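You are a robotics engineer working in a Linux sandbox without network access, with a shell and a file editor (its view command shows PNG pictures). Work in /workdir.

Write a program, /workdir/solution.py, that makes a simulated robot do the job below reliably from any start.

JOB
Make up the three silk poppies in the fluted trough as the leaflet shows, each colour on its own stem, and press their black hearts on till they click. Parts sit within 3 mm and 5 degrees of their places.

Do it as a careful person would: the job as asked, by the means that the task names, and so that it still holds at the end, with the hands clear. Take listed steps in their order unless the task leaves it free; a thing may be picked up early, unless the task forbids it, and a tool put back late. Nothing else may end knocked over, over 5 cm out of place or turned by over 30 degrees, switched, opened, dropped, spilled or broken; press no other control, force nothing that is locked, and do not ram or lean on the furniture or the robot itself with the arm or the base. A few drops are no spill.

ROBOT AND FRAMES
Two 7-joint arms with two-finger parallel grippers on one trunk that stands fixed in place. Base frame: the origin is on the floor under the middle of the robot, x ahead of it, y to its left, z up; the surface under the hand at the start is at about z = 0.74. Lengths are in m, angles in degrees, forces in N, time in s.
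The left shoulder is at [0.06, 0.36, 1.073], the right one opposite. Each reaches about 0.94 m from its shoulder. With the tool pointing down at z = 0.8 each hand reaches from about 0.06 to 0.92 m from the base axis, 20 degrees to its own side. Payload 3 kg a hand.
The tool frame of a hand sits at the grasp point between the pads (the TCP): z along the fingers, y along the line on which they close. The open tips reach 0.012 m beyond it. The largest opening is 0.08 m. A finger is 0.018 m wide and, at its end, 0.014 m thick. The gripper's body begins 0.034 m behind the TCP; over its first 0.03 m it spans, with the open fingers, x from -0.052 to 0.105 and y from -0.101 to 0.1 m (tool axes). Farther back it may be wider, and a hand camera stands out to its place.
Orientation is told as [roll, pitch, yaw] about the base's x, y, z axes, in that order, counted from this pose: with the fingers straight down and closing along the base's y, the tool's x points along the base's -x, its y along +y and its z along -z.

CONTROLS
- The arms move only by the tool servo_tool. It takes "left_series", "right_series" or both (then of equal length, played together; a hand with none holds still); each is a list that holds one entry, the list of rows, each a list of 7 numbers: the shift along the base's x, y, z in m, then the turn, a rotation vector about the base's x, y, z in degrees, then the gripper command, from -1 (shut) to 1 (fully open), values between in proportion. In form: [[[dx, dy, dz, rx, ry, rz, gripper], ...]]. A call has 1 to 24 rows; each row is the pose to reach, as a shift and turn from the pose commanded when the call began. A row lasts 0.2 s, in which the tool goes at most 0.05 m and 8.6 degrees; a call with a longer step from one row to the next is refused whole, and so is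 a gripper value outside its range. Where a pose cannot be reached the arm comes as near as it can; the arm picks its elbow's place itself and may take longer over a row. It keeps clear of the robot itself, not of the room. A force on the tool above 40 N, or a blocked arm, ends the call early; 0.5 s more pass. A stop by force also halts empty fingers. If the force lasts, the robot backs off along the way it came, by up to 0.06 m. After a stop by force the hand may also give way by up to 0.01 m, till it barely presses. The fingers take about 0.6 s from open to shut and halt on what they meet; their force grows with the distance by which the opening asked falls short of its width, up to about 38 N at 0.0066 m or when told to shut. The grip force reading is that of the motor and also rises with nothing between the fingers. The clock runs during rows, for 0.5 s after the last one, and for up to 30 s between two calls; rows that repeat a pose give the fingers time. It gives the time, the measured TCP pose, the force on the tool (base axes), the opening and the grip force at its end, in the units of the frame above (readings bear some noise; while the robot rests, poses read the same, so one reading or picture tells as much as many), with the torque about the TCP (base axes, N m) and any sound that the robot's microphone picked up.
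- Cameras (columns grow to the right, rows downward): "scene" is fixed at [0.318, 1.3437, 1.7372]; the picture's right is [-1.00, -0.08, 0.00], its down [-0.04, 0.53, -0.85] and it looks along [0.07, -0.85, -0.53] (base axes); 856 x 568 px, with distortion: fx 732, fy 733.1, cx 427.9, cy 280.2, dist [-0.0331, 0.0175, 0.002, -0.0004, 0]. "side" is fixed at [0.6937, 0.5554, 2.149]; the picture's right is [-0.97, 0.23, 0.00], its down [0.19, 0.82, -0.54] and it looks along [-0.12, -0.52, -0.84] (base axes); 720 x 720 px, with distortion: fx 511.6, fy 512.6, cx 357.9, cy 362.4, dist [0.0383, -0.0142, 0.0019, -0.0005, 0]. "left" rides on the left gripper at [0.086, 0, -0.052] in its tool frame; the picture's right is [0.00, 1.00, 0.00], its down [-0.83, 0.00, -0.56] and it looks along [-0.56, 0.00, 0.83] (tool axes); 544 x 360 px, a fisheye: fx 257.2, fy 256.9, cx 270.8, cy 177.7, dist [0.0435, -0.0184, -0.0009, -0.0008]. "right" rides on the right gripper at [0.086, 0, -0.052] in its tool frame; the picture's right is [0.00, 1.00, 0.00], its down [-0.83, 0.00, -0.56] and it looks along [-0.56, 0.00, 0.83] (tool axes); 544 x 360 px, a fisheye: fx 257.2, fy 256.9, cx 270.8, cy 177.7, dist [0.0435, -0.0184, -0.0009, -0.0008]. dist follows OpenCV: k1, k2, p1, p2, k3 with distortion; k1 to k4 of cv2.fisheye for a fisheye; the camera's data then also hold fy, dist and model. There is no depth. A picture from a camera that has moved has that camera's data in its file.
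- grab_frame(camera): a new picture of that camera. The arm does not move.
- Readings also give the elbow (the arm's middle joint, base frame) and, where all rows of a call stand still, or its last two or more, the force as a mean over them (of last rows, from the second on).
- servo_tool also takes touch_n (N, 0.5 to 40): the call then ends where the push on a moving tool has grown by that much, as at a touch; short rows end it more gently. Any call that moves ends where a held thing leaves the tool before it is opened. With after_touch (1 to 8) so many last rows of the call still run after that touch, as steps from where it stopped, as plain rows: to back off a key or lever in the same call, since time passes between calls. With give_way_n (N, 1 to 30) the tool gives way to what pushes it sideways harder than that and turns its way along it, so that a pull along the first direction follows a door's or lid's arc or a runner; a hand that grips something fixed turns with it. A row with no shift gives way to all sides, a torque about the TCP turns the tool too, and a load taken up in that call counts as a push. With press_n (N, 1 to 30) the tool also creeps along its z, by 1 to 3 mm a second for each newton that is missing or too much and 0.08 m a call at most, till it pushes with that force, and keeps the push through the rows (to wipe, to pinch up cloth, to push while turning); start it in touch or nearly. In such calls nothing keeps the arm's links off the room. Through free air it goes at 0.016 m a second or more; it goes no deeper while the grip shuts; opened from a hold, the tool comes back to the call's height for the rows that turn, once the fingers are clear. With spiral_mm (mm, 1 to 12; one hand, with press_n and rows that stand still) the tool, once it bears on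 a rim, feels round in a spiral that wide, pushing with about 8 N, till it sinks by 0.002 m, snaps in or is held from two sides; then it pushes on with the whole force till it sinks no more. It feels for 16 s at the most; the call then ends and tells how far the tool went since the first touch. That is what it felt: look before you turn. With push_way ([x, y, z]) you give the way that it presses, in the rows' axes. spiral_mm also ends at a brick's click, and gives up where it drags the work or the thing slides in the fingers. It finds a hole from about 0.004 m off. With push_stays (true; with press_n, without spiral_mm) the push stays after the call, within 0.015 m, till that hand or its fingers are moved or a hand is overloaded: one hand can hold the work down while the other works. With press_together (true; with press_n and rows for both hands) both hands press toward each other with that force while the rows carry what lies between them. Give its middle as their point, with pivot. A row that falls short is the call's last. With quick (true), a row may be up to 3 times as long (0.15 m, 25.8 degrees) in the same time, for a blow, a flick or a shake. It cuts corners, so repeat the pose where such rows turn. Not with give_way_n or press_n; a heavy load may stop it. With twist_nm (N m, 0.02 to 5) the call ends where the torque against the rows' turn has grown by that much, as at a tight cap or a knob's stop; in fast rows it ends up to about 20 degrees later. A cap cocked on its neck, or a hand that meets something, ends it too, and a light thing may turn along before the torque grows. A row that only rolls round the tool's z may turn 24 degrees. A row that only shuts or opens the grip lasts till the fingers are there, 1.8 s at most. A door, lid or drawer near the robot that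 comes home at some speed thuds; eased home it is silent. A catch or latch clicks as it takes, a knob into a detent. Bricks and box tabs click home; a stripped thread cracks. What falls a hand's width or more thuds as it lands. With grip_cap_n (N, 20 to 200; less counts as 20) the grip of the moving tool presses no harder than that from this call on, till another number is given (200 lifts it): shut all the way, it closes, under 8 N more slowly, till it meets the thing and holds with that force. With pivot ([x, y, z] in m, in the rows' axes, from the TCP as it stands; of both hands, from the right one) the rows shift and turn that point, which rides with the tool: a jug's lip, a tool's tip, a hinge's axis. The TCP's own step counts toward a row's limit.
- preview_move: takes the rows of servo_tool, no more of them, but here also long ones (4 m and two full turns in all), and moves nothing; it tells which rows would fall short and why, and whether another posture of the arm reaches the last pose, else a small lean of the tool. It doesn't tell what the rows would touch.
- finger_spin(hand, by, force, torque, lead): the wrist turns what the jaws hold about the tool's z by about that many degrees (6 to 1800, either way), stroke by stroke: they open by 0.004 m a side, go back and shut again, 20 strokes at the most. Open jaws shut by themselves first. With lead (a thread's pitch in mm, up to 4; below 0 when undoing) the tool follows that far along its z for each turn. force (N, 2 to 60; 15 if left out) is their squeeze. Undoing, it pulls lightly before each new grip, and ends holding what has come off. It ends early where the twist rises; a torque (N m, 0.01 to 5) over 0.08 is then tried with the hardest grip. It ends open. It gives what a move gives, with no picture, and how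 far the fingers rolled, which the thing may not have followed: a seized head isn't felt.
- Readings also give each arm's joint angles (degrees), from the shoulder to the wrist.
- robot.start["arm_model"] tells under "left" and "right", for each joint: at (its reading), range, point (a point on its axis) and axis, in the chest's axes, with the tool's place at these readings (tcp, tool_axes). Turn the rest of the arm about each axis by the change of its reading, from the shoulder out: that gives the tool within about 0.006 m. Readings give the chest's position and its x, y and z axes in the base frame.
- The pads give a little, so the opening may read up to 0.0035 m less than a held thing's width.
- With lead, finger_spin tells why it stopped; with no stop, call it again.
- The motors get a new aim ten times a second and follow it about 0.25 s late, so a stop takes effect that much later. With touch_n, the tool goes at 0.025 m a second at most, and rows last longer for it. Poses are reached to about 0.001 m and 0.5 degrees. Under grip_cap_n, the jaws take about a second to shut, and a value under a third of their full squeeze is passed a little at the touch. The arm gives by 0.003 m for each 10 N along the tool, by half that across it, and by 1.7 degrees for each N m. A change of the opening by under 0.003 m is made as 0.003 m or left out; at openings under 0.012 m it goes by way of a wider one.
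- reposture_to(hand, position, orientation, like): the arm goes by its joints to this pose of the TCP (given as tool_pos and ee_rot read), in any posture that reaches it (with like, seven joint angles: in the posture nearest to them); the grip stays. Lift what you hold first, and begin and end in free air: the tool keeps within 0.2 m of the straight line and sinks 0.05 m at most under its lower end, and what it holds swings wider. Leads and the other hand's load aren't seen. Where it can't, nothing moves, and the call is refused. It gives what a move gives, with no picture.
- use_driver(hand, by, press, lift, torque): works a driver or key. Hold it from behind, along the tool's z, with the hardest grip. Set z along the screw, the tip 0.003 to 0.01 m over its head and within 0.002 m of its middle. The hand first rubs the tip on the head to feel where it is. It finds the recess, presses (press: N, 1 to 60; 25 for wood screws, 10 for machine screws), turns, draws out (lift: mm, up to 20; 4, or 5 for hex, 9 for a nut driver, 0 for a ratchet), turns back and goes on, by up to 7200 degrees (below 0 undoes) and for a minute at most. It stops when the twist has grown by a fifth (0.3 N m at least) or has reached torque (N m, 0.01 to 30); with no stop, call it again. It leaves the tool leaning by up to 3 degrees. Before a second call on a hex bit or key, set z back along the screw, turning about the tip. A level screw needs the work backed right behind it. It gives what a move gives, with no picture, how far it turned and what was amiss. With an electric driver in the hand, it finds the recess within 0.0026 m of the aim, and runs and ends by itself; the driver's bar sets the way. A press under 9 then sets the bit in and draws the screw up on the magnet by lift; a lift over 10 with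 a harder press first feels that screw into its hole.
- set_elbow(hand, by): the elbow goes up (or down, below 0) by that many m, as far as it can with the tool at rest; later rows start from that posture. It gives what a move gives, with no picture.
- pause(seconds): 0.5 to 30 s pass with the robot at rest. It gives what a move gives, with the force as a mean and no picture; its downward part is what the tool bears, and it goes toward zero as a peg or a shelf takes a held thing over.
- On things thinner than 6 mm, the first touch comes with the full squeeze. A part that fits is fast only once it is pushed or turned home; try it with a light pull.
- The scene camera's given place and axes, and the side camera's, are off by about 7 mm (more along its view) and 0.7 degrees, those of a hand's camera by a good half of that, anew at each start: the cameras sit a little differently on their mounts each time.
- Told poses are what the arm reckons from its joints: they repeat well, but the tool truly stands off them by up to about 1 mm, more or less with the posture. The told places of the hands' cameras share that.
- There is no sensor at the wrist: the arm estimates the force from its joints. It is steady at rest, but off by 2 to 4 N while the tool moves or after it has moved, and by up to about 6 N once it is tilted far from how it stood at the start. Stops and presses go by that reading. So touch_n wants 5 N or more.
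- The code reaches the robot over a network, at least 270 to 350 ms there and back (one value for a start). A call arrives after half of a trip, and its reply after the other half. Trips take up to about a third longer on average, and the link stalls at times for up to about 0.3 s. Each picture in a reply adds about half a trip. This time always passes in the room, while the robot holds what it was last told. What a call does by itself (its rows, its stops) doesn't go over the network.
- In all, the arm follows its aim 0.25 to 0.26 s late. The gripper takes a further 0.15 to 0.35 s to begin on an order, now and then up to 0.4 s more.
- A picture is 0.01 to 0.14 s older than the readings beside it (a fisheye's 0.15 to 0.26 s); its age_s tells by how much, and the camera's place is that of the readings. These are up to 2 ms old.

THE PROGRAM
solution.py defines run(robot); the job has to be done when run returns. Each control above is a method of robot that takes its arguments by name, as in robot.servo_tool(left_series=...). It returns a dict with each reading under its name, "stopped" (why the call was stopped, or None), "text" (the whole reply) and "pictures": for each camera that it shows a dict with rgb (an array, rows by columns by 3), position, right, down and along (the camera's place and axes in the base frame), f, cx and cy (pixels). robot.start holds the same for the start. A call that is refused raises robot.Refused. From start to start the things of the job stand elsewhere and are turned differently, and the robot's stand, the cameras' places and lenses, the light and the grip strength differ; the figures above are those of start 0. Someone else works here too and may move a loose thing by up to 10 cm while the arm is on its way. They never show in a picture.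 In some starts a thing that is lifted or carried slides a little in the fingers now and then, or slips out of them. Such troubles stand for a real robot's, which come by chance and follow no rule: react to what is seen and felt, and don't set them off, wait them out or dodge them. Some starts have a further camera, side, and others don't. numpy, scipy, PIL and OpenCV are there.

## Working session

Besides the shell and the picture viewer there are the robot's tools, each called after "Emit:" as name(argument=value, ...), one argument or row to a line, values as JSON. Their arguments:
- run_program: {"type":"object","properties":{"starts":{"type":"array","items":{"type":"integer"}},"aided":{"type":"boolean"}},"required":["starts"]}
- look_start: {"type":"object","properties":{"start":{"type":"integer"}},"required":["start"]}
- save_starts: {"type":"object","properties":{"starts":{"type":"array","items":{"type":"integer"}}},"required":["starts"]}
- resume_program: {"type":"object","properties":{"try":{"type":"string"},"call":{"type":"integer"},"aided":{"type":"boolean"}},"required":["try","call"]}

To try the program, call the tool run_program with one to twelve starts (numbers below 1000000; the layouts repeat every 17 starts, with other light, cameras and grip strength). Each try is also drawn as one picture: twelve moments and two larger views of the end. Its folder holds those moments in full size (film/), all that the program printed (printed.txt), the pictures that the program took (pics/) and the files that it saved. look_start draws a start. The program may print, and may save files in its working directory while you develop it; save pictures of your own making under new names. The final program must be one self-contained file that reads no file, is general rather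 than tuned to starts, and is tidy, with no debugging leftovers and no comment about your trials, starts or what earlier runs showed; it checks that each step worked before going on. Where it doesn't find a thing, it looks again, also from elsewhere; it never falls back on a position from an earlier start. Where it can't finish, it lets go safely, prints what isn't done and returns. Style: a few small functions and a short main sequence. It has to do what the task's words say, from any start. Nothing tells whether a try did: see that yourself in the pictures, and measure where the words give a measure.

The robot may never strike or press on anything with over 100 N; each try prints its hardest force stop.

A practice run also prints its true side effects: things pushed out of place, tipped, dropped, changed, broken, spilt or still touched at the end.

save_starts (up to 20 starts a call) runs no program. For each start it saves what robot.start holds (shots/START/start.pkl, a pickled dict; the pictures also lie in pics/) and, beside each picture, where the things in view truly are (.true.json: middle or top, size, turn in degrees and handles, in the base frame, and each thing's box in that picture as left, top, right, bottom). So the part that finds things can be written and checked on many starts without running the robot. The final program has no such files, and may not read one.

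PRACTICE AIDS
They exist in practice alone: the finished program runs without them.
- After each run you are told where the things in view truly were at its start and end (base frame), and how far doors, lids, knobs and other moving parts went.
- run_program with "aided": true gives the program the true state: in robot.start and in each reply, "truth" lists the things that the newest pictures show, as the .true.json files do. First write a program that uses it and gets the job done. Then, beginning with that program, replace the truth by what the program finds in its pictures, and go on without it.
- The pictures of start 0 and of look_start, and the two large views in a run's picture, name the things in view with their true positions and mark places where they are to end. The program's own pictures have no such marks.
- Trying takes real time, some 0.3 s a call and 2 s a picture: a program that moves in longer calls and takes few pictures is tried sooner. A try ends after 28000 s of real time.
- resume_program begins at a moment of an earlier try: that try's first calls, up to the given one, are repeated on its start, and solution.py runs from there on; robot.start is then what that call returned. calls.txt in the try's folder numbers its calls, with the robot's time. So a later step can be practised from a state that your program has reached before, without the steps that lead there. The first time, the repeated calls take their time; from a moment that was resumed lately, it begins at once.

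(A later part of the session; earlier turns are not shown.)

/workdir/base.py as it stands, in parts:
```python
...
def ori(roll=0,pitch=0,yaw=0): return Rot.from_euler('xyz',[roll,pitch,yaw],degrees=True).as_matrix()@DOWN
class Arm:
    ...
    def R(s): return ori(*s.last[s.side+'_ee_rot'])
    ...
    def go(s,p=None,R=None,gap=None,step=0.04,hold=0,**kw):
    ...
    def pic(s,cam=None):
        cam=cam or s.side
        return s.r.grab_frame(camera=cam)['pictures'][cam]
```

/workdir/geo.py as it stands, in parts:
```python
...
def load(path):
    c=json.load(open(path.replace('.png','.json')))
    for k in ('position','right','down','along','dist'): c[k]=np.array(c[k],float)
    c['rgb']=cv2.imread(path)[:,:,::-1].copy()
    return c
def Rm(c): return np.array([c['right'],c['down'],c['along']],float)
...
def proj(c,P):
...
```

View /workdir/v/leaf016.png

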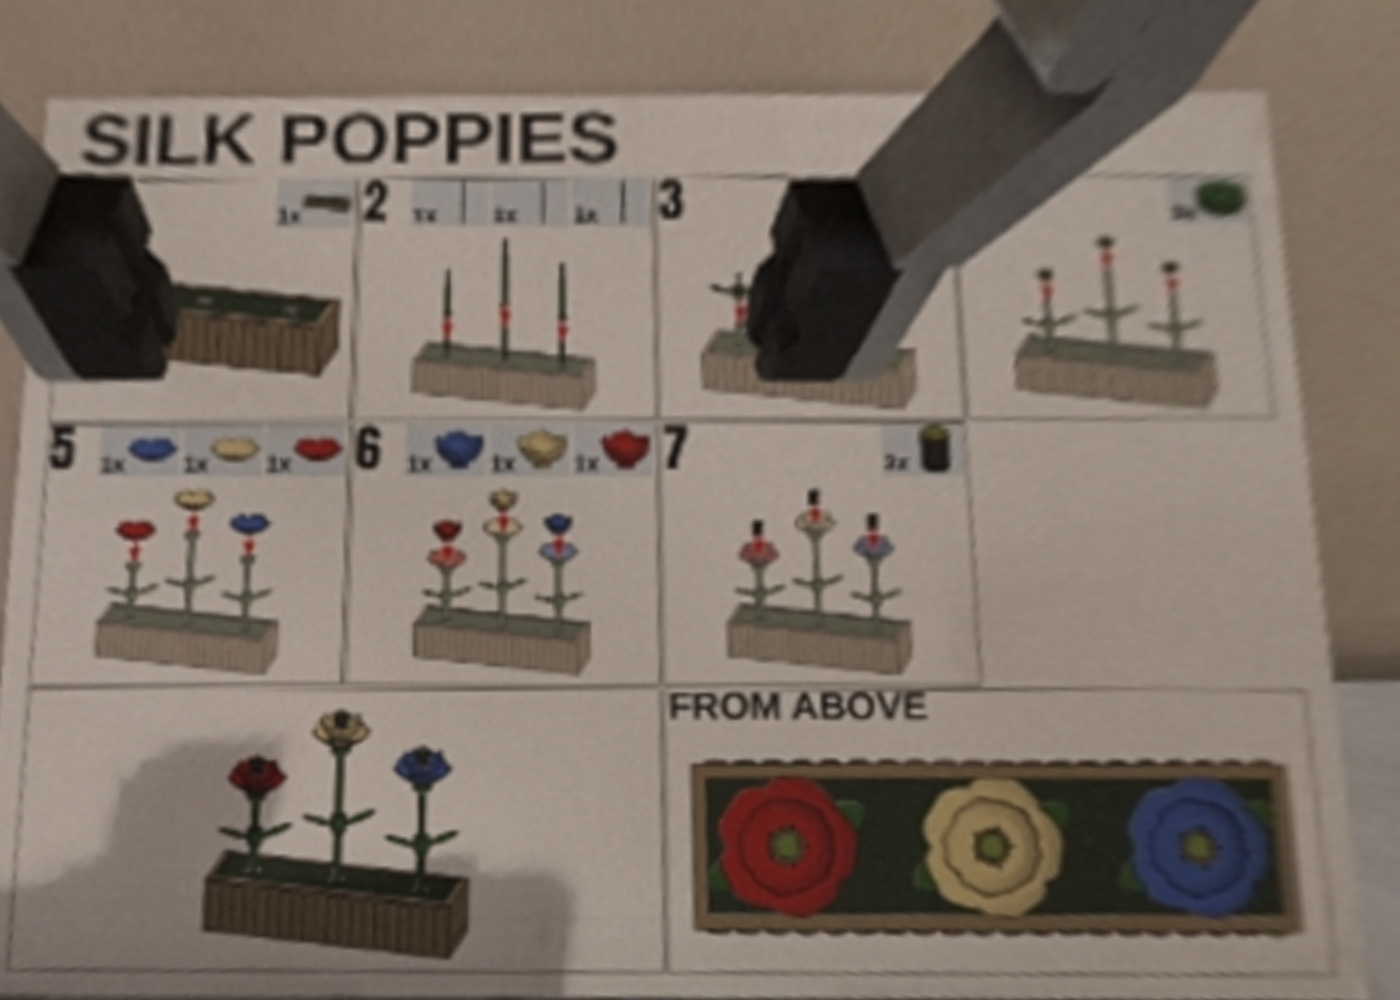

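View /workdir/v/a.png

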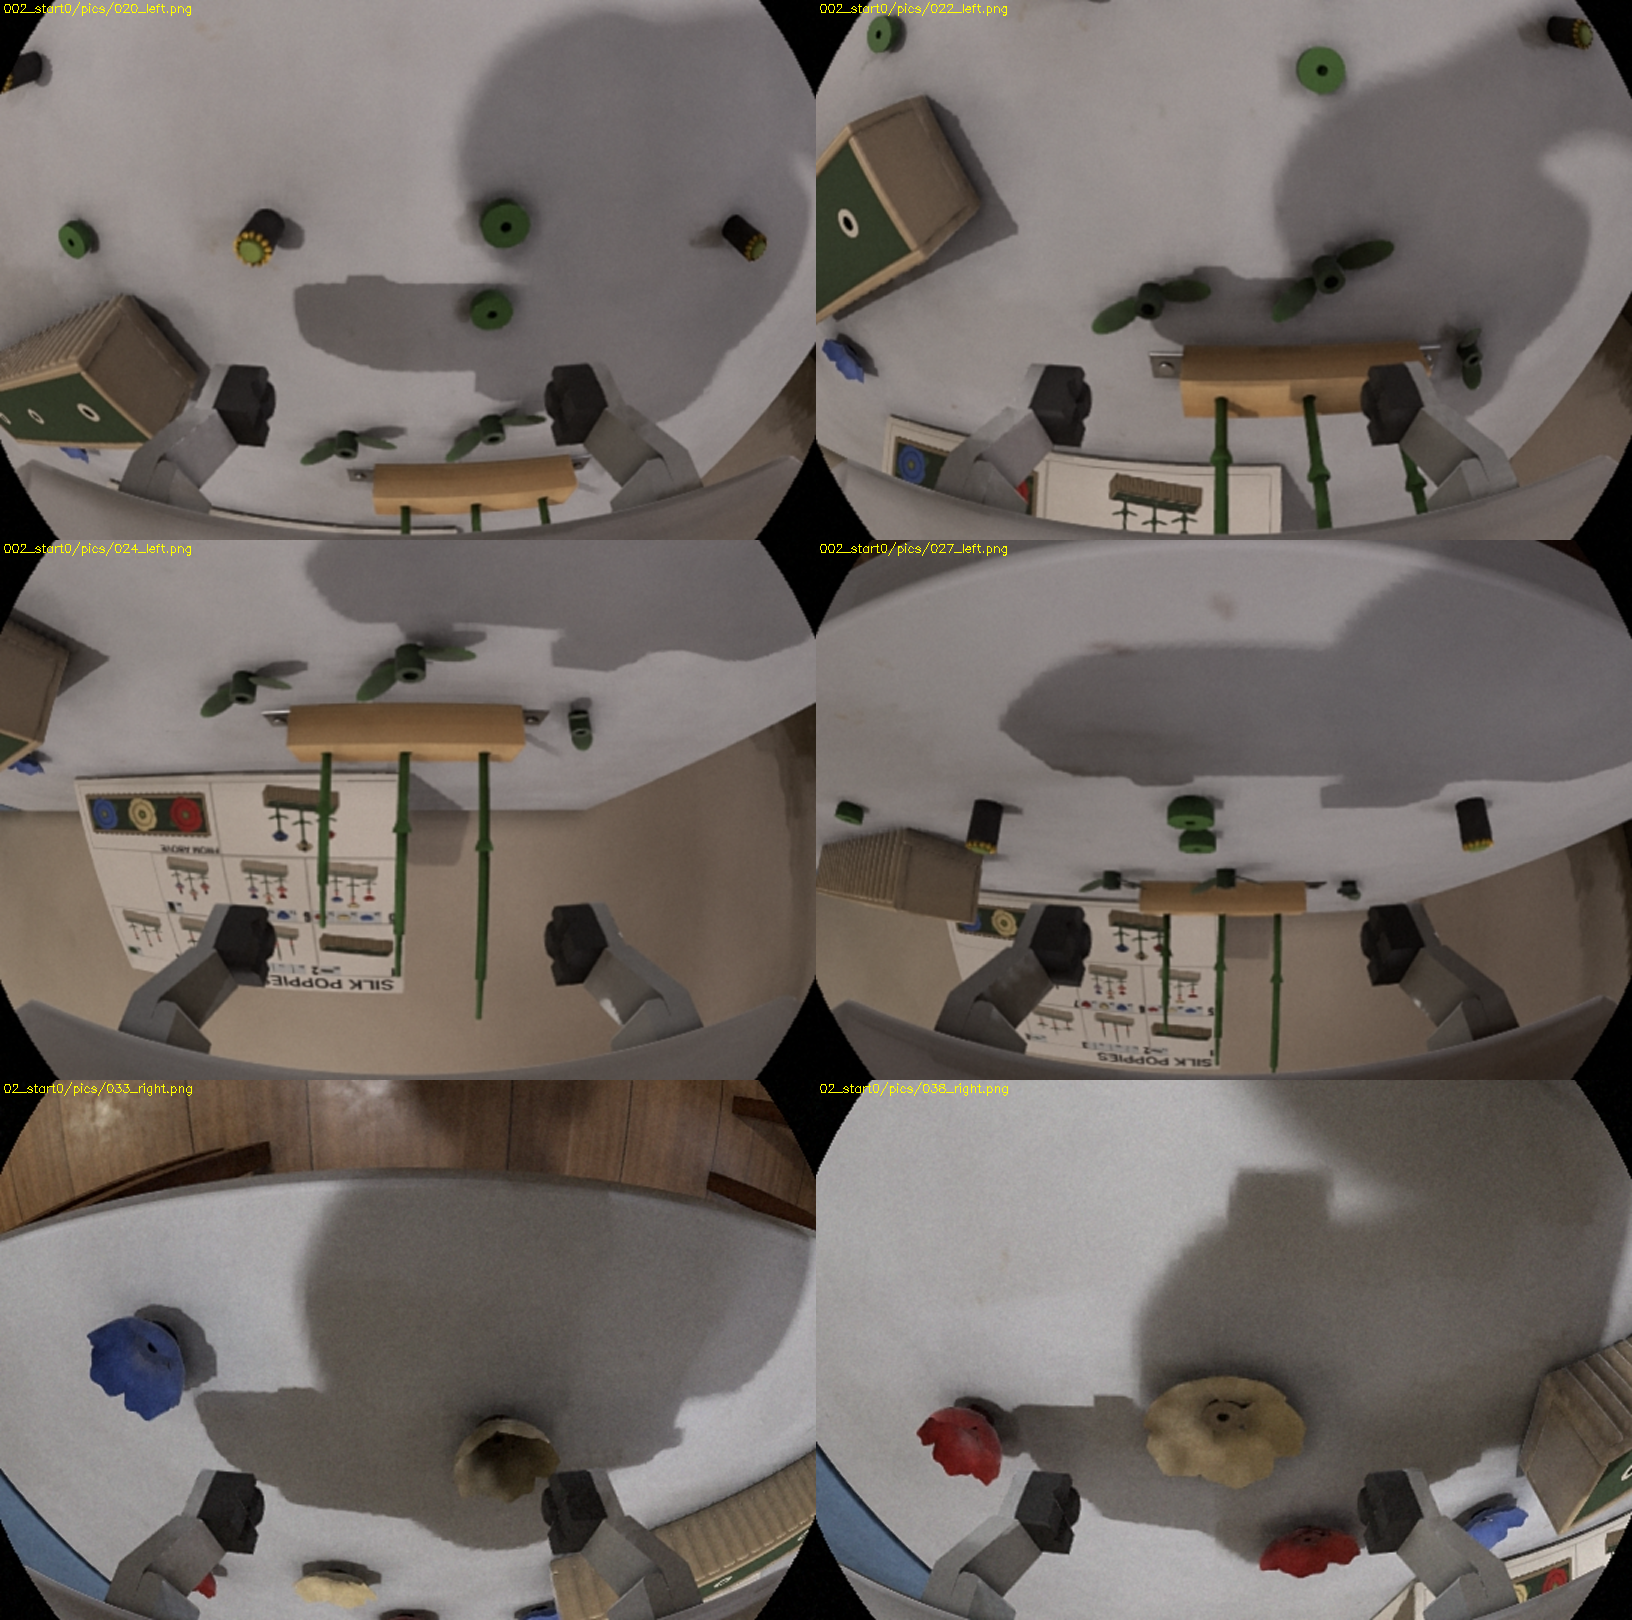

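```bash
cd /workdir; cat >> geo.py <<'E'
def plane(c,o,ex,ey,w,h,res,grid=None):
    """resample picture on a plane; o is the centre; ex right, ey up"""
    u,v=np.meshgrid((np.arange(w)-(w-1)/2)*res,-(np.arange(h)-(h-1)/2)*res)
    m=proj(c,np.array(o,float)+u[...,None]*np.array(ex,float)+v[...,None]*np.array(ey,float)).astype(np.float32)
    im=cv2.remap(c['rgb'],m[...,0],m[...,1],cv2.INTER_CUBIC)
    if grid:
        g=grid/res
        for k in range(-60,61):
            x=int(round((w-1)/2+k*g)); y=int(round((h-1)/2+k*g)); L=12 if k==0 else 6
            if 0<=x<w: im[:L,x]=(255,0,0); im[-L:,x]=(255,0,0)
            if 0<=y<h: im[y,:L]=(255,0,0); im[y,-L:]=(255,0,0)
    return im
def save(name,im): cv2.imwrite(name,np.ascontiguousarray(im[:,:,::-1]))
def gam(im,g=0.6): return (255*(im/255.)**g).astype(np.uint8)
E
python3 - <<'E'
from geo import *
P='runs/002_start0/pics/'
c=load(P+'024_left.png')
a=plane(c,[0.86,0.247,0.85],[0,-1,0],[0,0,1],700,900,0.00025,0.01)
c=load(P+'043_right.png')
t=np.radians(-71)
b=plane(c,[0.754,-0.054,0.794],[-np.sin(t),np.cos(t),0],[-np.cos(t),-np.sin(t),0],300,900,0.0003,0.01)
save('v/a.png',gam(np.hstack([a,b])))
E
python3 - <<'E'
import pickle
from geo import *
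ims=[]
for s in range(17):
    best=None
    c=load(f'shots/{s}/pics/000_side.png')
    ims.append(plane(c,[1.08,0.02,0.88],[-0.02,-1,0],[0.408,0,0.913],260,200,0.002))
ims.append(ims[0]*0)
save('v/b.png',np.vstack([np.hstack(ims[i*6:i*6+6]) for i in range(3)]))
E
```

```text
(no output)
```

View /workdir/v/a.png

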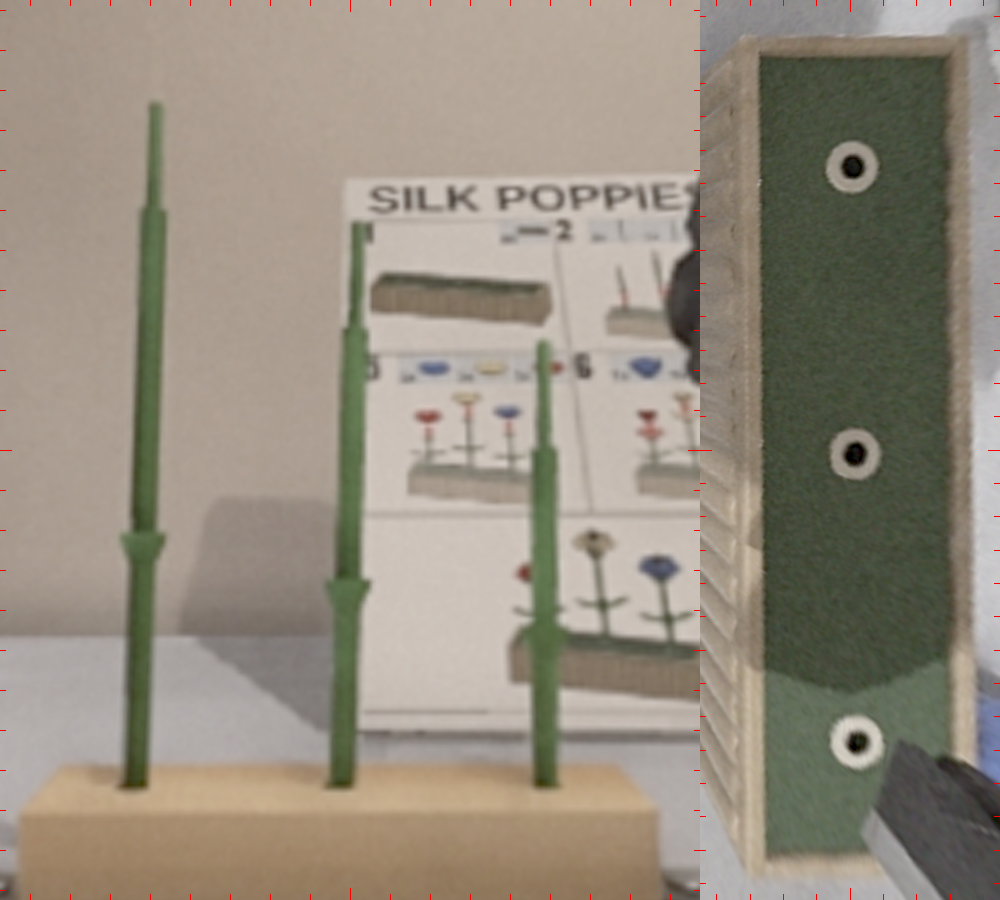

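View /workdir/v/b.png

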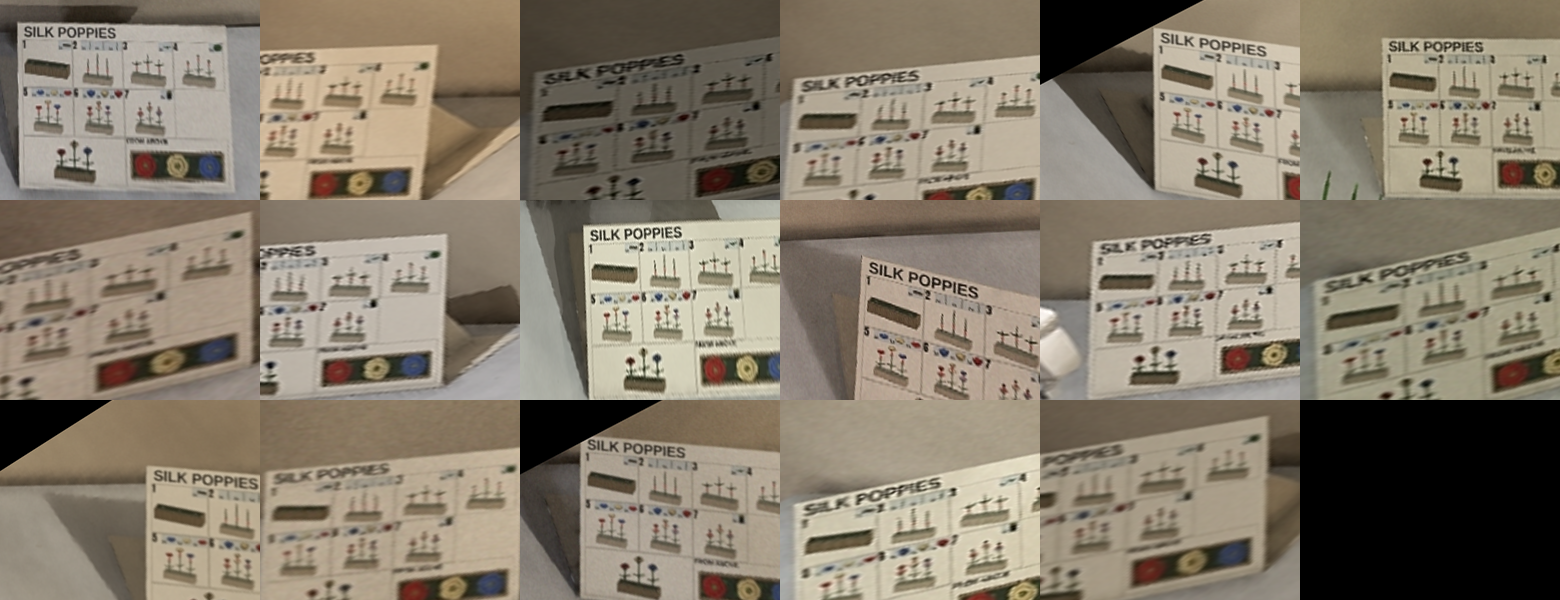

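```bash
cd /workdir; cat base.py > solution.py; cat >> solution.py <<'E'
def run(robot):
    L=Arm(robot,'left'); R=Arm(robot,'right')
    print([t['name'] for t in robot.start['truth']] if isinstance(robot.start['truth'],list) else robot.start['truth'])
    log=[]
    C=np.array([0.754,-0.054,0.794])
    def tour(A,sg):
        for (r,p,y,h,dx,dy) in [(0,0,0,.075,0,0),(0,0,0,.05,.04,.04),(0,0,0,.05,-.04,-.04),(0,0,60,.06,0,0),(0,0,-60,.06,0,0),(0,-30,0,.06,0,0),(0,20,0,.06,0,0),(25,0,0,.07,0,0),(-25,0,0,.07,0,0),(0,0,0,.12,0,0)]:
            Rr=ori(r,p,y)
            A.go(C+[dx,dy,0]-Rr[:,2]*h,Rr)
            rep=robot.grab_frame(camera=A.side); c=rep['pictures'][A.side]
            log.append((A.side,dict(A.last),c,[k for k in rep]))
    R.go([0.5,-0.4,1.05])
    L.go([0.7,0.0,1.0]); tour(L,1)
    for d in ([.0003,0,0],[.0003,0,0],[-.0003,0,0],[-.0003,0,0],[0,.0005,0],[0,.0005,0],[0,-.0005,0],[0,-.0005,0],[0,0,-.001],[0,0,-.001],[0,0,-.01],[0,0,-.01],[0,0,.02],[0,0,0],[0,0,0]):
        L.last=robot.servo_tool(left_series=[[[*d,0,0,0,1]]]); print(d,L.last['time'],L.last['left_tool_pos'],L.last['left_ee_rot'],L.last['left_ft_force'])
    for g in (0.06,0.04,0.02,0.0):
        L.go(gap=g,hold=4); c=L.pic(); log.append(('left',dict(L.last),c,None))
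    L.go([0.5,0.4,1.05],ori(),gap=0.08)
    R.go([0.7,-0.1,1.0]); tour(R,-1)
    for g in (0.06,0.04,0.02,0.0):
        R.go(gap=g,hold=4); c=R.pic(); log.append(('right',dict(R.last),c,None))
    R.go([0.5,-0.3,1.0],ori())
    print(log[0][3])
    pickle.dump(log,open('cal.pkl','wb'))
E
```

```text
(no output)
```

Emit:
run_program(
  starts=[0],
  aided=true,
)

```text
start 0: the program ran to its end; ended at 108 s after 76 calls; force stops 0; side effects: none; picture: runs/003_start0/film.png
truly, at the start (base frame, m): fluted trough middle [0.754, -0.054, 0.767], turned -71.0 degrees; short stem middle [0.86, 0.198, 0.812], turned -90.0 degrees; leaf pair middle [0.802, 0.16, 0.748], turned -65.0 degrees; flower calyx middle [0.645, 0.033, 0.744], turned -36.0 degrees; wide petal ring middle [0.875, -0.28, 0.748], turned -72.0 degrees; small petal cup middle [0.784, -0.439, 0.751], turned -49.0 degrees; long stem middle [0.86, 0.299, 0.842], turned -90.0 degrees; leaf pair middle [0.784, 0.252, 0.748], turned -49.0 degrees; flower calyx middle [0.642, 0.237, 0.744], turned -45.0 degrees; wide petal ring middle [0.774, -0.328, 0.748], turned -58.0 degrees; small petal cup middle [0.626, -0.242, 0.751], turned -56.0 degrees; medium stem middle [0.86, 0.247, 0.827], turned -90.0 degrees; leaf pair middle [0.851, 0.37, 0.748], turned 28.0 degrees; flower calyx middle [0.686, 0.237, 0.744], turned -30.0 degrees; wide petal ring middle [0.882, -0.156, 0.748], turned -39.0 degrees; small petal cup middle [0.582, -0.315, 0.751], turned -9.0 degrees
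truly, at the end (base frame, m): fluted trough middle [0.754, -0.054, 0.767], turned -71.0 degrees; short stem middle [0.86, 0.198, 0.812], turned -90.0 degrees; leaf pair middle [0.802, 0.16, 0.748], turned -65.0 degrees; flower calyx middle [0.645, 0.033, 0.744], turned -36.0 degrees; wide petal ring middle [0.875, -0.28, 0.748], turned -72.0 degrees; small petal cup middle [0.784, -0.439, 0.751], turned -49.0 degrees; long stem middle [0.86, 0.299, 0.842], turned -90.0 degrees; leaf pair middle [0.784, 0.252, 0.748], turned -49.0 degrees; flower calyx middle [0.642, 0.237, 0.744], turned -45.0 degrees; wide petal ring middle [0.774, -0.328, 0.748], turned -58.0 degrees; small petal cup middle [0.626, -0.242, 0.751], turned -56.0 degrees; medium stem middle [0.86, 0.247, 0.827], turned -90.0 degrees; leaf pair middle [0.851, 0.37, 0.748], turned 28.0 degrees; flower calyx middle [0.686, 0.237, 0.744], turned -30.0 degrees; wide petal ring middle [0.882, -0.156, 0.748], turned -39.0 degrees; small petal cup middle [0.582, -0.315, 0.751], turned -9.0 degrees
eft t 62.3 [0.5008, 0.3991, 1.0497] [0.0, 0.0, -0.1] F [0.8, -1.2, 0.6] gap 0.08 0.1 None [] J [9.9, -17.3, -14.4, 140.1, -5.1, 56.8, -1.1]
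go right t 65.9 [0.6986, -0.1023, 1.0015] [0.0, 0.0, 0.0] F [0.4, -0.4, 2.3] gap 0.08 0.1 None [] J [15.0, 28.4, 8.4, 89.3, -4.5, 62.6, 24.6]
go right t 68.3 [0.7546, -0.053, 0.8691] [0.0, 0.0, 0.0] F [0.4, -1.1, -0.1] gap 0.08 0.1 None [] J [19.1, 52.2, 7.1, 68.9, -6.5, 59.3, 26.9]
go right t 70.2 [0.7897, -0.017, 0.8446] [0.0, 0.1, 0.0] F [-1.1, -0.3, 1.2] gap 0.08 0.1 None [] J [23.1, 74.7, 6.4, 31.3, -6.4, 74.2, 26.6]
go right t 72.5 [0.7144, -0.0945, 0.8443] [0.1, -0.2, -0.1] F [-0.3, -0.7, 0.4] gap 0.08 0.1 None [] J [19.4, 43.3, 3.3, 88.7, -2.9, 47.8, 23.8]
go right t 75.4 [0.7547, -0.0539, 0.8542] [0.1, 0.4, 60.3] F [-0.8, -0.8, 2.0] gap 0.08 0.1 None [] J [14.8, 54.4, 13.7, 68.3, -13.1, 59.2, -30.6]
go right t 79.9 [0.753, -0.0528, 0.8539] [-0.4, -0.3, -60.5] F [0.1, -0.1, 0.5] gap 0.08 0.0 None [] J [28.7, 53.5, -7.2, 68.8, 6.4, 58.4, 81.6]
go right t 83.0 [0.7246, -0.0554, 0.8455] [0.1, -29.9, 0.4] F [-1.0, -0.1, 1.4] gap 0.08 0.0 None [] J [36.4, 42.1, -13.9, 102.5, -23.3, 10.2, 49.8]
go right t 85.8 [0.7647, -0.0547, 0.8497] [-0.2, 11.3, 0.0] F [0.3, -0.3, 1.0] gap 0.08 0.1 None [] J [20.2, 77.9, 8.9, 23.0, -4.6, 89.7, 23.3]
go right t 88.3 [0.7535, -0.0828, 0.8575] [25.2, -0.1, -0.1] F [0.7, 0.4, 0.4] gap 0.08 0.1 None [] J [2.2, 48.8, 20.2, 83.8, 13.5, 43.1, 5.7]
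go right t 91.0 [0.7541, -0.0287, 0.8585] [-21.8, 0.0, -0.1] F [-0.5, -0.2, 0.7] gap 0.08 0.1 None [] J [31.6, 76.2, -4.4, 26.1, -14.5, 89.1, 31.9]
go right t 93.2 [0.7529, -0.0525, 0.9125] [-0.3, 0.1, 0.1] F [-0.2, -0.2, 1.6] gap 0.08 0.1 None [] J [21.7, 48.4, 3.4, 68.7, -3.0, 63.2, 25.2]
go right t 96.8 [0.7539, -0.054, 0.9124] [-0.2, 0.1, 0.1] F [0.0, -0.9, 1.7] gap 0.06 0.0 None [] J [21.6, 48.5, 3.3, 68.5, -3.0, 63.2, 25.1]
go right t 99.5 [0.7539, -0.0539, 0.9125] [-0.2, 0.1, 0.1] F [0.0, -0.9, 1.7] gap 0.04 0.1 None [] J [21.6, 48.5, 3.3, 68.5, -3.0, 63.2, 25.1]
go right t 102.2 [0.7539, -0.0539, 0.9125] [-0.2, 0.1, 0.1] F [0.0, -0.9, 1.8] gap 0.0199 0.1 None [] J [21.6, 48.5, 3.3, 68.5, -3.0, 63.2, 25.1]
go right t 105.0 [0.7539, -0.054, 0.9125] [-0.2, 0.1, 0.1] F [0.0, -0.9, 1.8] gap 0.0 29.9 None [] J [21.6, 48.5, 3.3, 68.5, -3.0, 63.2, 25.1]
go right t 108.3 [0.499, -0.2996, 0.9991] [0.0, -0.1, 0.2] F [-0.1, -1.6, 0.4] gap 0.0 29.4 None [] J [9.5, -12.4, -1.7, 144.0, -0.5, 48.3, 8.0]
['stopped', 'text', 'taken', 'truth', 'pictures']
```

```bash
cd /workdir; R=runs/003_start0; ls $R; sed -n '1,1p;14,28p' $R/printed.txt; python3 - <<'E'
import pickle
from geo import *
from base import ori
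log=pickle.load(open('runs/003_start0/cal.pkl','rb'))
ims=[]
for side,L,c,_ in log:
    R=ori(*L[side+'_ee_rot']); p=np.array(L[side+'_tool_pos'])
    print(side,np.round(R.T@(c['position']-p)*1000,1),np.round(Rm(c)@R,4).tolist()[::2])
    ims.append(cv2.resize(c['rgb'],None,fx=.6,fy=.6,interpolation=cv2.INTER_AREA))
save('v/a.png',np.vstack([np.hstack(ims[i*5:i*5+5]) for i in range(3)]))
E
```

```text
cal.pkl
calls.txt
film
film.png
pics
printed.txt
solution.py
['fluted trough', 'short stem', 'leaf pair', 'flower calyx', 'wide petal ring', 'small petal cup', 'long stem', 'leaf pair', 'flower calyx', 'wide petal ring', 'small petal cup', 'medium stem', 'leaf pair', 'flower calyx', 'wide petal ring', 'small petal cup']
[0.0003, 0, 0] 30.2 [0.7522, -0.0533, 0.9138] [0.1, -0.2, 0.0] [-0.3, 0.3, -0.1]
[0.0003, 0, 0] 31.4 [0.752, -0.0534, 0.914] [0.1, -0.1, 0.0] [-1.0, -0.2, -0.2]
[-0.0003, 0, 0] 32.6 [0.7523, -0.0535, 0.9142] [0.0, -0.2, 0.0] [-1.7, 0.2, -0.5]
[-0.0003, 0, 0] 33.8 [0.7521, -0.0533, 0.9137] [0.1, -0.1, 0.0] [-0.6, -0.7, -0.9]
[0, 0.0005, 0] 35.1 [0.7519, -0.0522, 0.9138] [0.1, -0.2, 0.0] [-1.1, -0.8, 0.1]
[0, 0.0005, 0] 36.4 [0.7523, -0.0523, 0.9133] [0.1, -0.1, 0.0] [-0.1, 0.1, 1.5]
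[0, -0.0005, 0] 37.6 [0.7524, -0.0523, 0.914] [0.1, -0.2, 0.0] [-0.1, 0.0, 1.5]
[0, -0.0005, 0] 38.7 [0.7523, -0.0532, 0.9141] [0.0, -0.3, 0.0] [0.1, 0.6, 1.4]
[0, 0, -0.001] 39.9 [0.7523, -0.0532, 0.9129] [0.1, -0.2, 0.0] [-0.1, 0.4, 1.7]
[0, 0, -0.001] 41.1 [0.7524, -0.0531, 0.9117] [0.1, -0.2, 0.0] [-0.2, -0.1, 0.8]
[0, 0, -0.01] 42.2 [0.7526, -0.0536, 0.9021] [0.1, -0.2, 0.0] [-0.6, 0.3, 0.3]
[0, 0, -0.01] 43.2 [0.7527, -0.0533, 0.892] [0.1, -0.1, 0.0] [-0.1, 1.3, 0.2]
[0, 0, 0.02] 44.4 [0.7527, -0.0529, 0.9116] [0.0, -0.3, 0.0] [-0.7, 0.1, 1.1]
[0, 0, 0] 45.6 [0.7527, -0.0529, 0.9119] [0.0, -0.3, 0.0] [-0.6, -0.1, 1.0]
[0, 0, 0] 46.7 [0.7527, -0.0529, 0.9119] [0.0, -0.3, 0.0] [-0.5, 0.0, 0.9]
left [ 86.6   0.3 -51.9] [[0.003, 1.0, 0.0001], [-0.5627, 0.0015, 0.8267]]
left [ 86.4  -0.3 -52.5] [[0.0025, 1.0, 0.0002], [-0.5618, 0.0012, 0.8273]]
left [ 86.1   0.2 -51.4] [[0.0025, 1.0, 0.0012], [-0.5609, 0.0004, 0.8279]]
left [ 86.7  -0.2 -51.8] [[0.0055, 0.9999, 0.0008], [-0.5605, 0.0024, 0.8282]]
left [ 86.4   0.2 -52.1] [[0.0041, 0.9999, 0.0009], [-0.5635, 0.0015, 0.8262]]
left [ 86.6   0.2 -52.2] [[0.0025, 1.0001, 0.0014], [-0.5634, 0.0003, 0.8262]]
left [ 86.1   0.  -52.2] [[0.0008, 1.0, 0.0018], [-0.5638, -0.0011, 0.8259]]
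left [ 86.2  -0.2 -52.4] [[0.0001, 0.9999, 0.0012], [-0.564, -0.001, 0.8259]]
left [ 86.6   0.2 -52.2] [[-0.0008, 1.0, -0.0002], [-0.5636, -0.0002, 0.8261]]
left [ 86.6   0.2 -51. ] [[0.0032, 1.0, -0.0029], [-0.5605, 0.0042, 0.8281]]
left [ 86.3   0.1 -52.2] [[0.0028, 1.0, 0.0003], [-0.5618, 0.0013, 0.8274]]
left [ 86.3   0.1 -52.2] [[0.0028, 1.0, 0.0003], [-0.5618, 0.0013, 0.8274]]
left [ 86.3   0.1 -52.2] [[0.0028, 1.0, 0.0003], [-0.5618, 0.0013, 0.8274]]
left [ 86.3   0.2 -52.2] [[0.0028, 1.0, 0.0003], [-0.5618, 0.0013, 0.8274]]
right [ 86.7   0.8 -51.7] [[0.0014, 1.0, 0.0012], [-0.5619, -0.0002, 0.8272]]
right [ 87.    0.4 -51.9] [[0.0022, 1.0, 0.0014], [-0.5633, 0.0001, 0.8262]]
right [ 86.9   0.7 -52.6] [[0.0027, 1.0, 0.002], [-0.56, -0.0001, 0.8285]]
right [ 86.1   1.1 -52.1] [[-0.0009, 1.0, 0.0015], [-0.5619, -0.0018, 0.8272]]
right [ 86.1  -0.2 -52. ] [[0.0044, 0.9999, 0.001], [-0.5628, 0.0017, 0.8266]]
right [ 87.2   1.1 -52.8] [[0.0012, 1.0, -0.0001], [-0.5631, 0.0007, 0.8264]]
right [ 86.9   0.9 -51.9] [[0.0024, 1.0, 0.002], [-0.5632, -0.0002, 0.8263]]
right [ 87.    0.7 -51.9] [[0.0009, 1.0001, 0.0029], [-0.5607, -0.0018, 0.828]]
right [ 86.9   0.8 -51.4] [[0.0027, 1.0, 0.0015], [-0.5613, 0.0002, 0.8276]]
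right [ 86.3  -1.  -52.6] [[0.0031, 1.0, -0.0006], [-0.562, 0.0024, 0.8271]]
right [ 87.    0.6 -52. ] [[0.0031, 1.0, 0.0016], [-0.5628, 0.0004, 0.8266]]
right [ 87.    0.5 -52. ] [[0.0031, 1.0, 0.0015], [-0.5628, 0.0005, 0.8266]]
right [ 87.    0.5 -51.9] [[0.0031, 1.0, 0.0015], [-0.5628, 0.0005, 0.8266]]
right [ 87.    0.7 -51.9] [[0.0031, 1.0, 0.0015], [-0.5628, 0.0005, 0.8266]]
```

View /workdir/v/a.png

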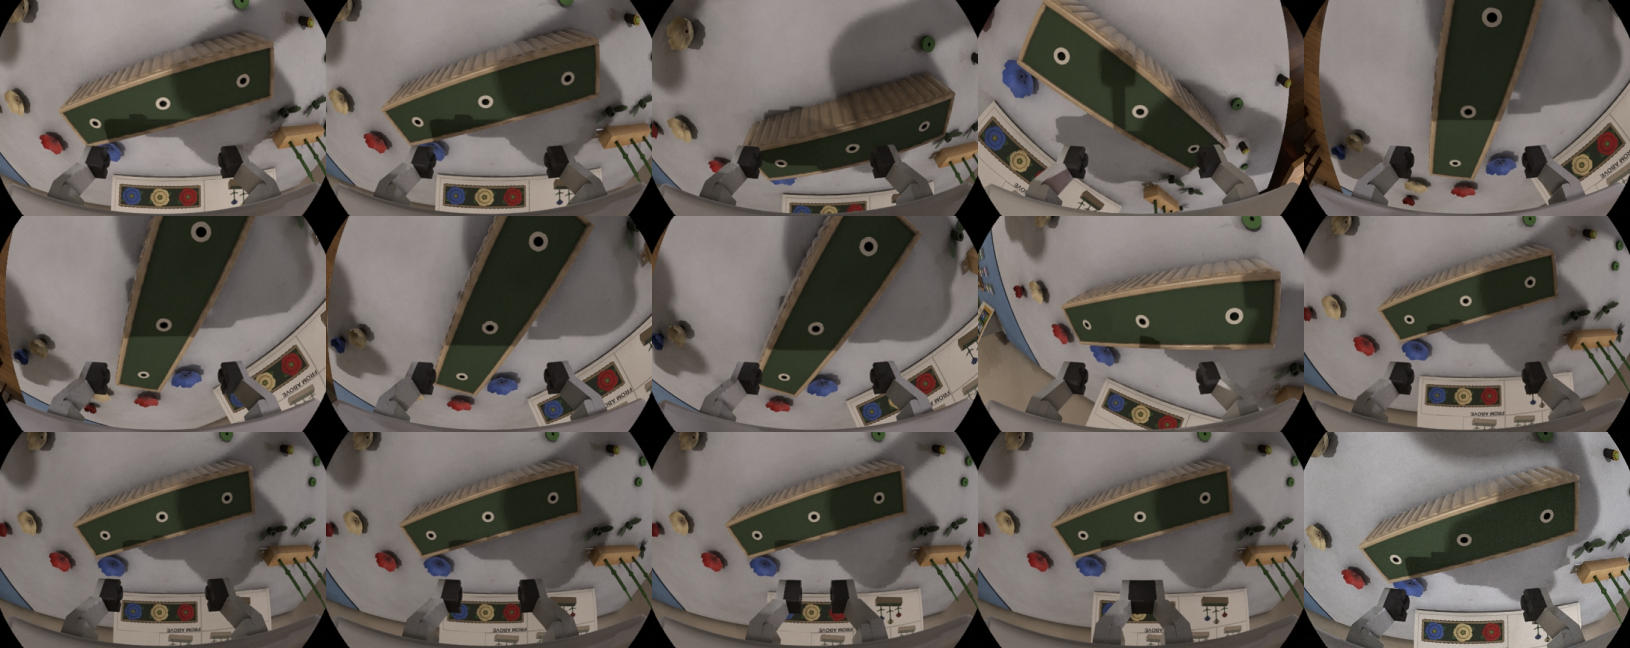

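```bash
cd /workdir; R=runs/003_start0; sed -n '3,13p' $R/printed.txt; cat > ba.py <<'E'
import pickle,sys
from geo import *
from base import ori,Rot
from scipy.optimize import least_squares
from scipy import ndimage as ndi
log=pickle.load(open('runs/003_start0/cal.pkl','rb'))
t=np.radians(-71); H=np.array([[0.754+k*0.086*np.cos(t),-0.054+k*0.086*np.sin(t),0.792] for k in (-1,0,1)])
def ring(c,h):
    res=0.00025
    for it in range(3):
        im=plane(c,h,[1,0,0],[0,1,0],161,161,res).astype(float)
        g=im[...,0]
        g=(g/255)**2.2
        yy,xx=np.mgrid[-80:81,-80:81]; r=np.hypot(xx,yy)*res
        if it==0:
            k=((r>0.004)&(r<0.007)).astype(np.float32)[40:121,40:121]
            m=cv2.matchTemplate(g.astype(np.float32),k,cv2.TM_CCOEFF_NORMED); _,sc,_,loc=cv2.minMaxLoc(m)
            if sc<0.6: return None
            h=h+[(loc[0]-40)*res,-(loc[1]-40)*res,0]
        else:
            a=np.linspace(0,2*np.pi,48,endpoint=False); rr=np.arange(0.0055,0.0105,0.0001)/res
            pr=ndi.map_coordinates(ndi.gaussian_filter(im[...,0],1.5),[80-np.outer(np.sin(a),rr),80+np.outer(np.cos(a),rr)],order=3)
            d=np.maximum(-np.gradient(pr,axis=1),0)**2; e=(d*rr).sum(1)/d.sum(1)*res
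            A=np.c_[np.cos(a),np.sin(a),np.ones(48)]
            x=least_squares(lambda x:A@x-e*1000,[0,0,7.5],loss='soft_l1',f_scale=0.1).x/1000
            h=h+[x[0],x[1],0]
    return proj(c,h),x[2]
for side in ('left','right'):
  for mode in ('cam','tool'):
    obs=[]
    for s,L,c,_ in log[:10]+log[14:24]:
        if s!=side: continue
        for k in range(3):
            r=ring(c,H[k])
            if r is not None:
                c2=dict(c)
                if mode=='tool':
                    R=ori(*L[side+'_ee_rot']); c2['position']=np.array(L[side+'_tool_pos'])+R@[.086,0,-.052]
                    c2['right'],c2['down'],c2['along']=[R@v for v in ([0,1,0],[-.8272,0,-.562],[-.562,0,.8272])]
                obs.append((c2,k,r[0],r[1]))
    def cor(c,x):
        c=dict(c); R=Rm(c); c['position']=c['position']+x[:3]@R
        c['right'],c['down'],c['along']=Rot.from_rotvec(x[3:6]).as_matrix()@R; return c
    def f(x): return np.concatenate([proj(cor(c,x),H[k]+x[6+3*k:9+3*k])-uv for c,k,uv,_ in obs]+[x[:3]/0.004*0.2,x[3:6]/0.007*0.2])
    r=least_squares(f,np.zeros(15),x_scale=0.001); J=r.jac; s=r.fun[:-6].std()
    print(side,mode,len(obs),'rms',round(s,3),'t',np.round(r.x[:3]*1000,2),'rot',np.round(np.degrees(r.x[3:6]),2),'sd',np.round(np.sqrt(np.diag(np.linalg.inv(J.T@J)))[:9]*s*1000,2))
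    print(np.round(H+r.x[6:].reshape(3,3),4).tolist(), np.mean([o[3] for o in obs]))
    print(np.round(r.fun[:-6],1).tolist())
E
python3 ba.py
```

```text
go left t 5.1 [0.7, 0.0002, 1.0004] [0.2, 0.1, 0.0] F [-1.4, 1.3, -0.7] gap 0.08 0.1 None [] J [20.2, 38.7, 13.1, 73.4, -8.9, 69.1, 33.7]
go left t 7.2 [0.7536, -0.054, 0.8685] [-0.1, -0.1, -0.1] F [0.0, 0.4, -0.8] gap 0.08 0.0 None [] J [27.7, 74.0, 10.4, 29.3, -10.3, 76.9, 32.9]
go left t 8.8 [0.7565, -0.0499, 0.8664] [-0.2, -0.3, -0.1] F [-0.2, 0.2, 0.0] gap 0.08 0.1 None [] J [28.0, 77.3, 10.4, 23.6, -10.3, 79.2, 32.1]
go left t 10.9 [0.7134, -0.0945, 0.8446] [0.0, 0.2, 0.1] F [0.3, -0.2, 1.5] gap 0.08 0.0 None [] J [32.3, 66.4, 5.2, 46.5, -5.1, 67.4, 36.5]
go left t 13.9 [0.7534, -0.0527, 0.8535] [0.0, 0.0, 59.8] F [-1.1, 0.8, -0.3] gap 0.08 0.0 None [] J [31.5, 74.2, -2.4, 30.7, 2.4, 75.1, 90.1]
go left t 18.3 [0.7528, -0.054, 0.8542] [-0.1, -0.1, -59.9] F [0.3, 1.0, -0.4] gap 0.08 0.0 None [] J [29.9, 78.3, 3.8, 23.2, -3.6, 78.5, -28.5]
go left t 20.1 [0.7527, -0.0558, 0.8531] [1.5, -3.0, -53.7] F [-0.4, -0.5, 0.0] gap 0.08 0.0 None [] J [31.0, 88.0, 0.0, 6.3, -0.2, 82.3, -22.6]
go left t 21.8 [0.7539, -0.0547, 0.8526] [0.1, -0.3, -46.7] F [-0.5, 0.8, 1.4] gap 0.08 0.1 None [] J [30.9, 77.3, -0.1, 25.1, 0.1, 77.2, -15.9]
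go left t 23.3 [0.7521, -0.0552, 0.8528] [1.8, 0.4, -43.2] F [-1.2, 1.1, 0.5] gap 0.08 0.1 None [] J [31.7, 77.4, -1.3, 25.0, -0.5, 77.6, -11.7]
go left t 26.0 [0.7543, -0.0249, 0.8578] [-25.0, 0.0, -0.1] F [-1.5, -0.3, 1.0] gap 0.08 0.0 None [] J [20.8, 55.3, 7.0, 69.0, 23.2, 47.7, 9.6]
go left t 28.4 [0.7527, -0.0534, 0.9153] [-0.1, -0.3, 0.0] F [-1.5, 0.6, 0.5] gap 0.08 0.1 None [] J [32.2, 70.4, -4.5, 28.9, 4.2, 80.5, 30.0]
left cam 30 rms 0.251 t [-1.51  2.85 -1.47] rot [ 0.01 -0.25  0.11] sd [0.28 0.23 0.33 1.24 1.87 1.64 0.19 0.17 0.29]
[[0.7259, 0.0257, 0.7926], [0.754, -0.0544, 0.7924], [0.782, -0.1344, 0.7923]] 0.0073003650007808975
[-0.2, 0.3, -0.1, 0.2, -0.3, 0.2, -0.2, 0.2, -0.1, 0.2, -0.1, 0.1, -0.3, 0.0, -0.1, -0.4, 0.3, -0.5, -0.0, 0.4, -0.0, 0.2, -0.0, -0.1, -0.1, 0.3, -0.1, 0.4, -0.2, 0.5, -0.1, -0.1, -0.1, 0.1, -0.0, 0.1, 0.2, -0.6, 0.1, -0.3, 0.3, -0.1, 0.2, 0.1, 0.1, 0.1, 0.4, 0.1, -0.1, -0.4, 0.1, 0.0, 0.0, 0.3, 0.0, -0.0, 0.3, -0.5, 0.2, -0.7]
left tool 30 rms 0.554 t [-3.29  4.32 -1.83] rot [-0.58 -1.19  0.25] sd [0.6  0.51 0.73 2.75 4.01 3.59 0.42 0.38 0.64]
[[0.7252, 0.0257, 0.7946], [0.754, -0.0536, 0.7929], [0.7832, -0.1337, 0.791]] 0.0073003650007808975
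[0.1, 0.2, 0.6, 0.1, 0.1, 0.2, -0.3, 0.5, -0.4, 0.6, -0.6, 0.6, -1.0, -0.1, -0.1, -0.9, 0.5, -1.2, 0.4, 1.0, -0.1, 0.0, 0.1, -0.6, -0.1, -0.3, 0.3, -0.0, 0.5, 0.3, 0.4, -0.8, 0.2, -0.4, 0.2, -0.1, -0.2, -0.1, -0.3, 0.1, -0.1, 0.3, -0.2, 0.6, -0.6, 0.7, -0.4, 0.8, -0.2, -0.2, -0.1, 0.6, -0.1, 1.2, -0.3, -0.5, 0.7, -1.2, 1.0, -1.4]
right cam 29 rms 0.56 t [ 1.45 -2.54  2.21] rot [ 0.08 -0.11 -0.45] sd [0.44 0.45 0.47 2.52 3.   2.67 0.26 0.29 0.42]
[[0.7254, 0.0271, 0.7931], [0.753, -0.053, 0.7928], [0.7807, -0.1332, 0.7923]] 0.007659219425785357
[0.1, -0.6, -0.0, -0.6, 0.2, -0.4, 0.0, -0.3, -0.1, -0.3, -0.0, -0.4, -0.2, 0.0, 0.0, -0.3, 0.1, -0.5, 0.1, -0.1, 0.3, 0.3, -0.1, 0.5, -0.0, -0.2, 0.0, -0.1, -0.1, -0.8, 0.7, -0.4, 1.3, -0.6, 0.2, -0.4, -0.2, -0.3, -0.2, -0.3, -0.1, 1.8, -0.4, 2.0, -0.1, 1.6, -1.0, 0.3, -0.8, 0.0, -0.3, -0.2, 0.4, 0.2, 0.3, 0.2, 0.2, 0.1]
right tool 29 rms 0.721 t [ 2.86 -2.98  1.26] rot [0.34 0.25 0.05] sd [0.58 0.57 0.61 3.23 3.89 3.44 0.34 0.38 0.54]
[[0.7261, 0.0275, 0.7926], [0.7538, -0.0531, 0.7933], [0.7814, -0.1333, 0.7938]] 0.007659219425785357
[0.4, -0.6, 0.3, -0.9, 0.6, -0.9, -0.2, 0.0, -0.3, -0.4, -0.1, -0.6, 0.1, -0.1, -0.1, -0.3, -0.1, -0.4, -1.1, -0.1, -0.5, 0.6, -0.7, 1.1, -0.1, 0.7, 0.0, 0.7, 0.0, 0.0, 2.2, -0.4, 2.2, -0.4, 0.6, 0.0, 0.1, -0.2, -0.1, -0.4, -0.1, 0.9, -0.3, 1.1, 0.2, 0.9, -1.1, -0.7, -0.7, -1.2, -0.1, -1.3, 0.1, 0.9, -0.8, 0.9, -0.6, 0.7]
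```

```bash
cd /workdir; cat base.py > solution.py; cat >> solution.py <<'E'
def run(robot):
    L=Arm(robot,'left'); R=Arm(robot,'right')
    log=[]
    def snap():
        c=L.pic(); d=R.pic(); log.append((dict(R.last),c,d))
    R.go([0.6,-0.15,1.0],ori(0,0,0),gap=0.03)
    L.go([0.6,0.2,1.05],ori(0,0,-80))
    L.go([0.6,0.12,1.06],ori(0,-50,-90)); snap()
    R.go([0.6,-0.1,1.0],ori(0,0,90)); snap()
    R.go([0.6,-0.1,1.0],ori(0,0,-88)); snap()
    R.go([0.6,0.0,1.02],ori(0,0,-88)); R.go([0.6,-0.02,1.02],ori(0,0,-45),gap=0.05); snap()
    L.go([0.55,0.3,1.05],ori(0,0,-45))
    L.go([0.55,0.35,1.05],ori(0,0,0))
    R.go([0.6,-0.2,1.0],ori(0,0,0),gap=0.0)
    # touch the table at tilts
    for yaw,pit in ((0,0),(0,-15),(0,-30),(170,30),(170,45)):
        Rr=ori(0,pit,yaw)
        L.go([0.70,0.47,0.90],ori(0,0,-abs(yaw)/2)); Rr=ori(0,pit,-yaw); L.go([0.72,0.48,0.85],Rr,gap=0.02)
        L.go([0.72,0.48,0.80],Rr)
        L.go([0.72,0.48,0.74],Rr,touch_n=6); print(L.last['text'][:300].replace('\n','; '))
        c=L.pic('scene')
        L.go([0.70,0.47,0.90],Rr)
    pickle.dump(log,open('cal.pkl','wb'))
E
```

```text
(no output)
```

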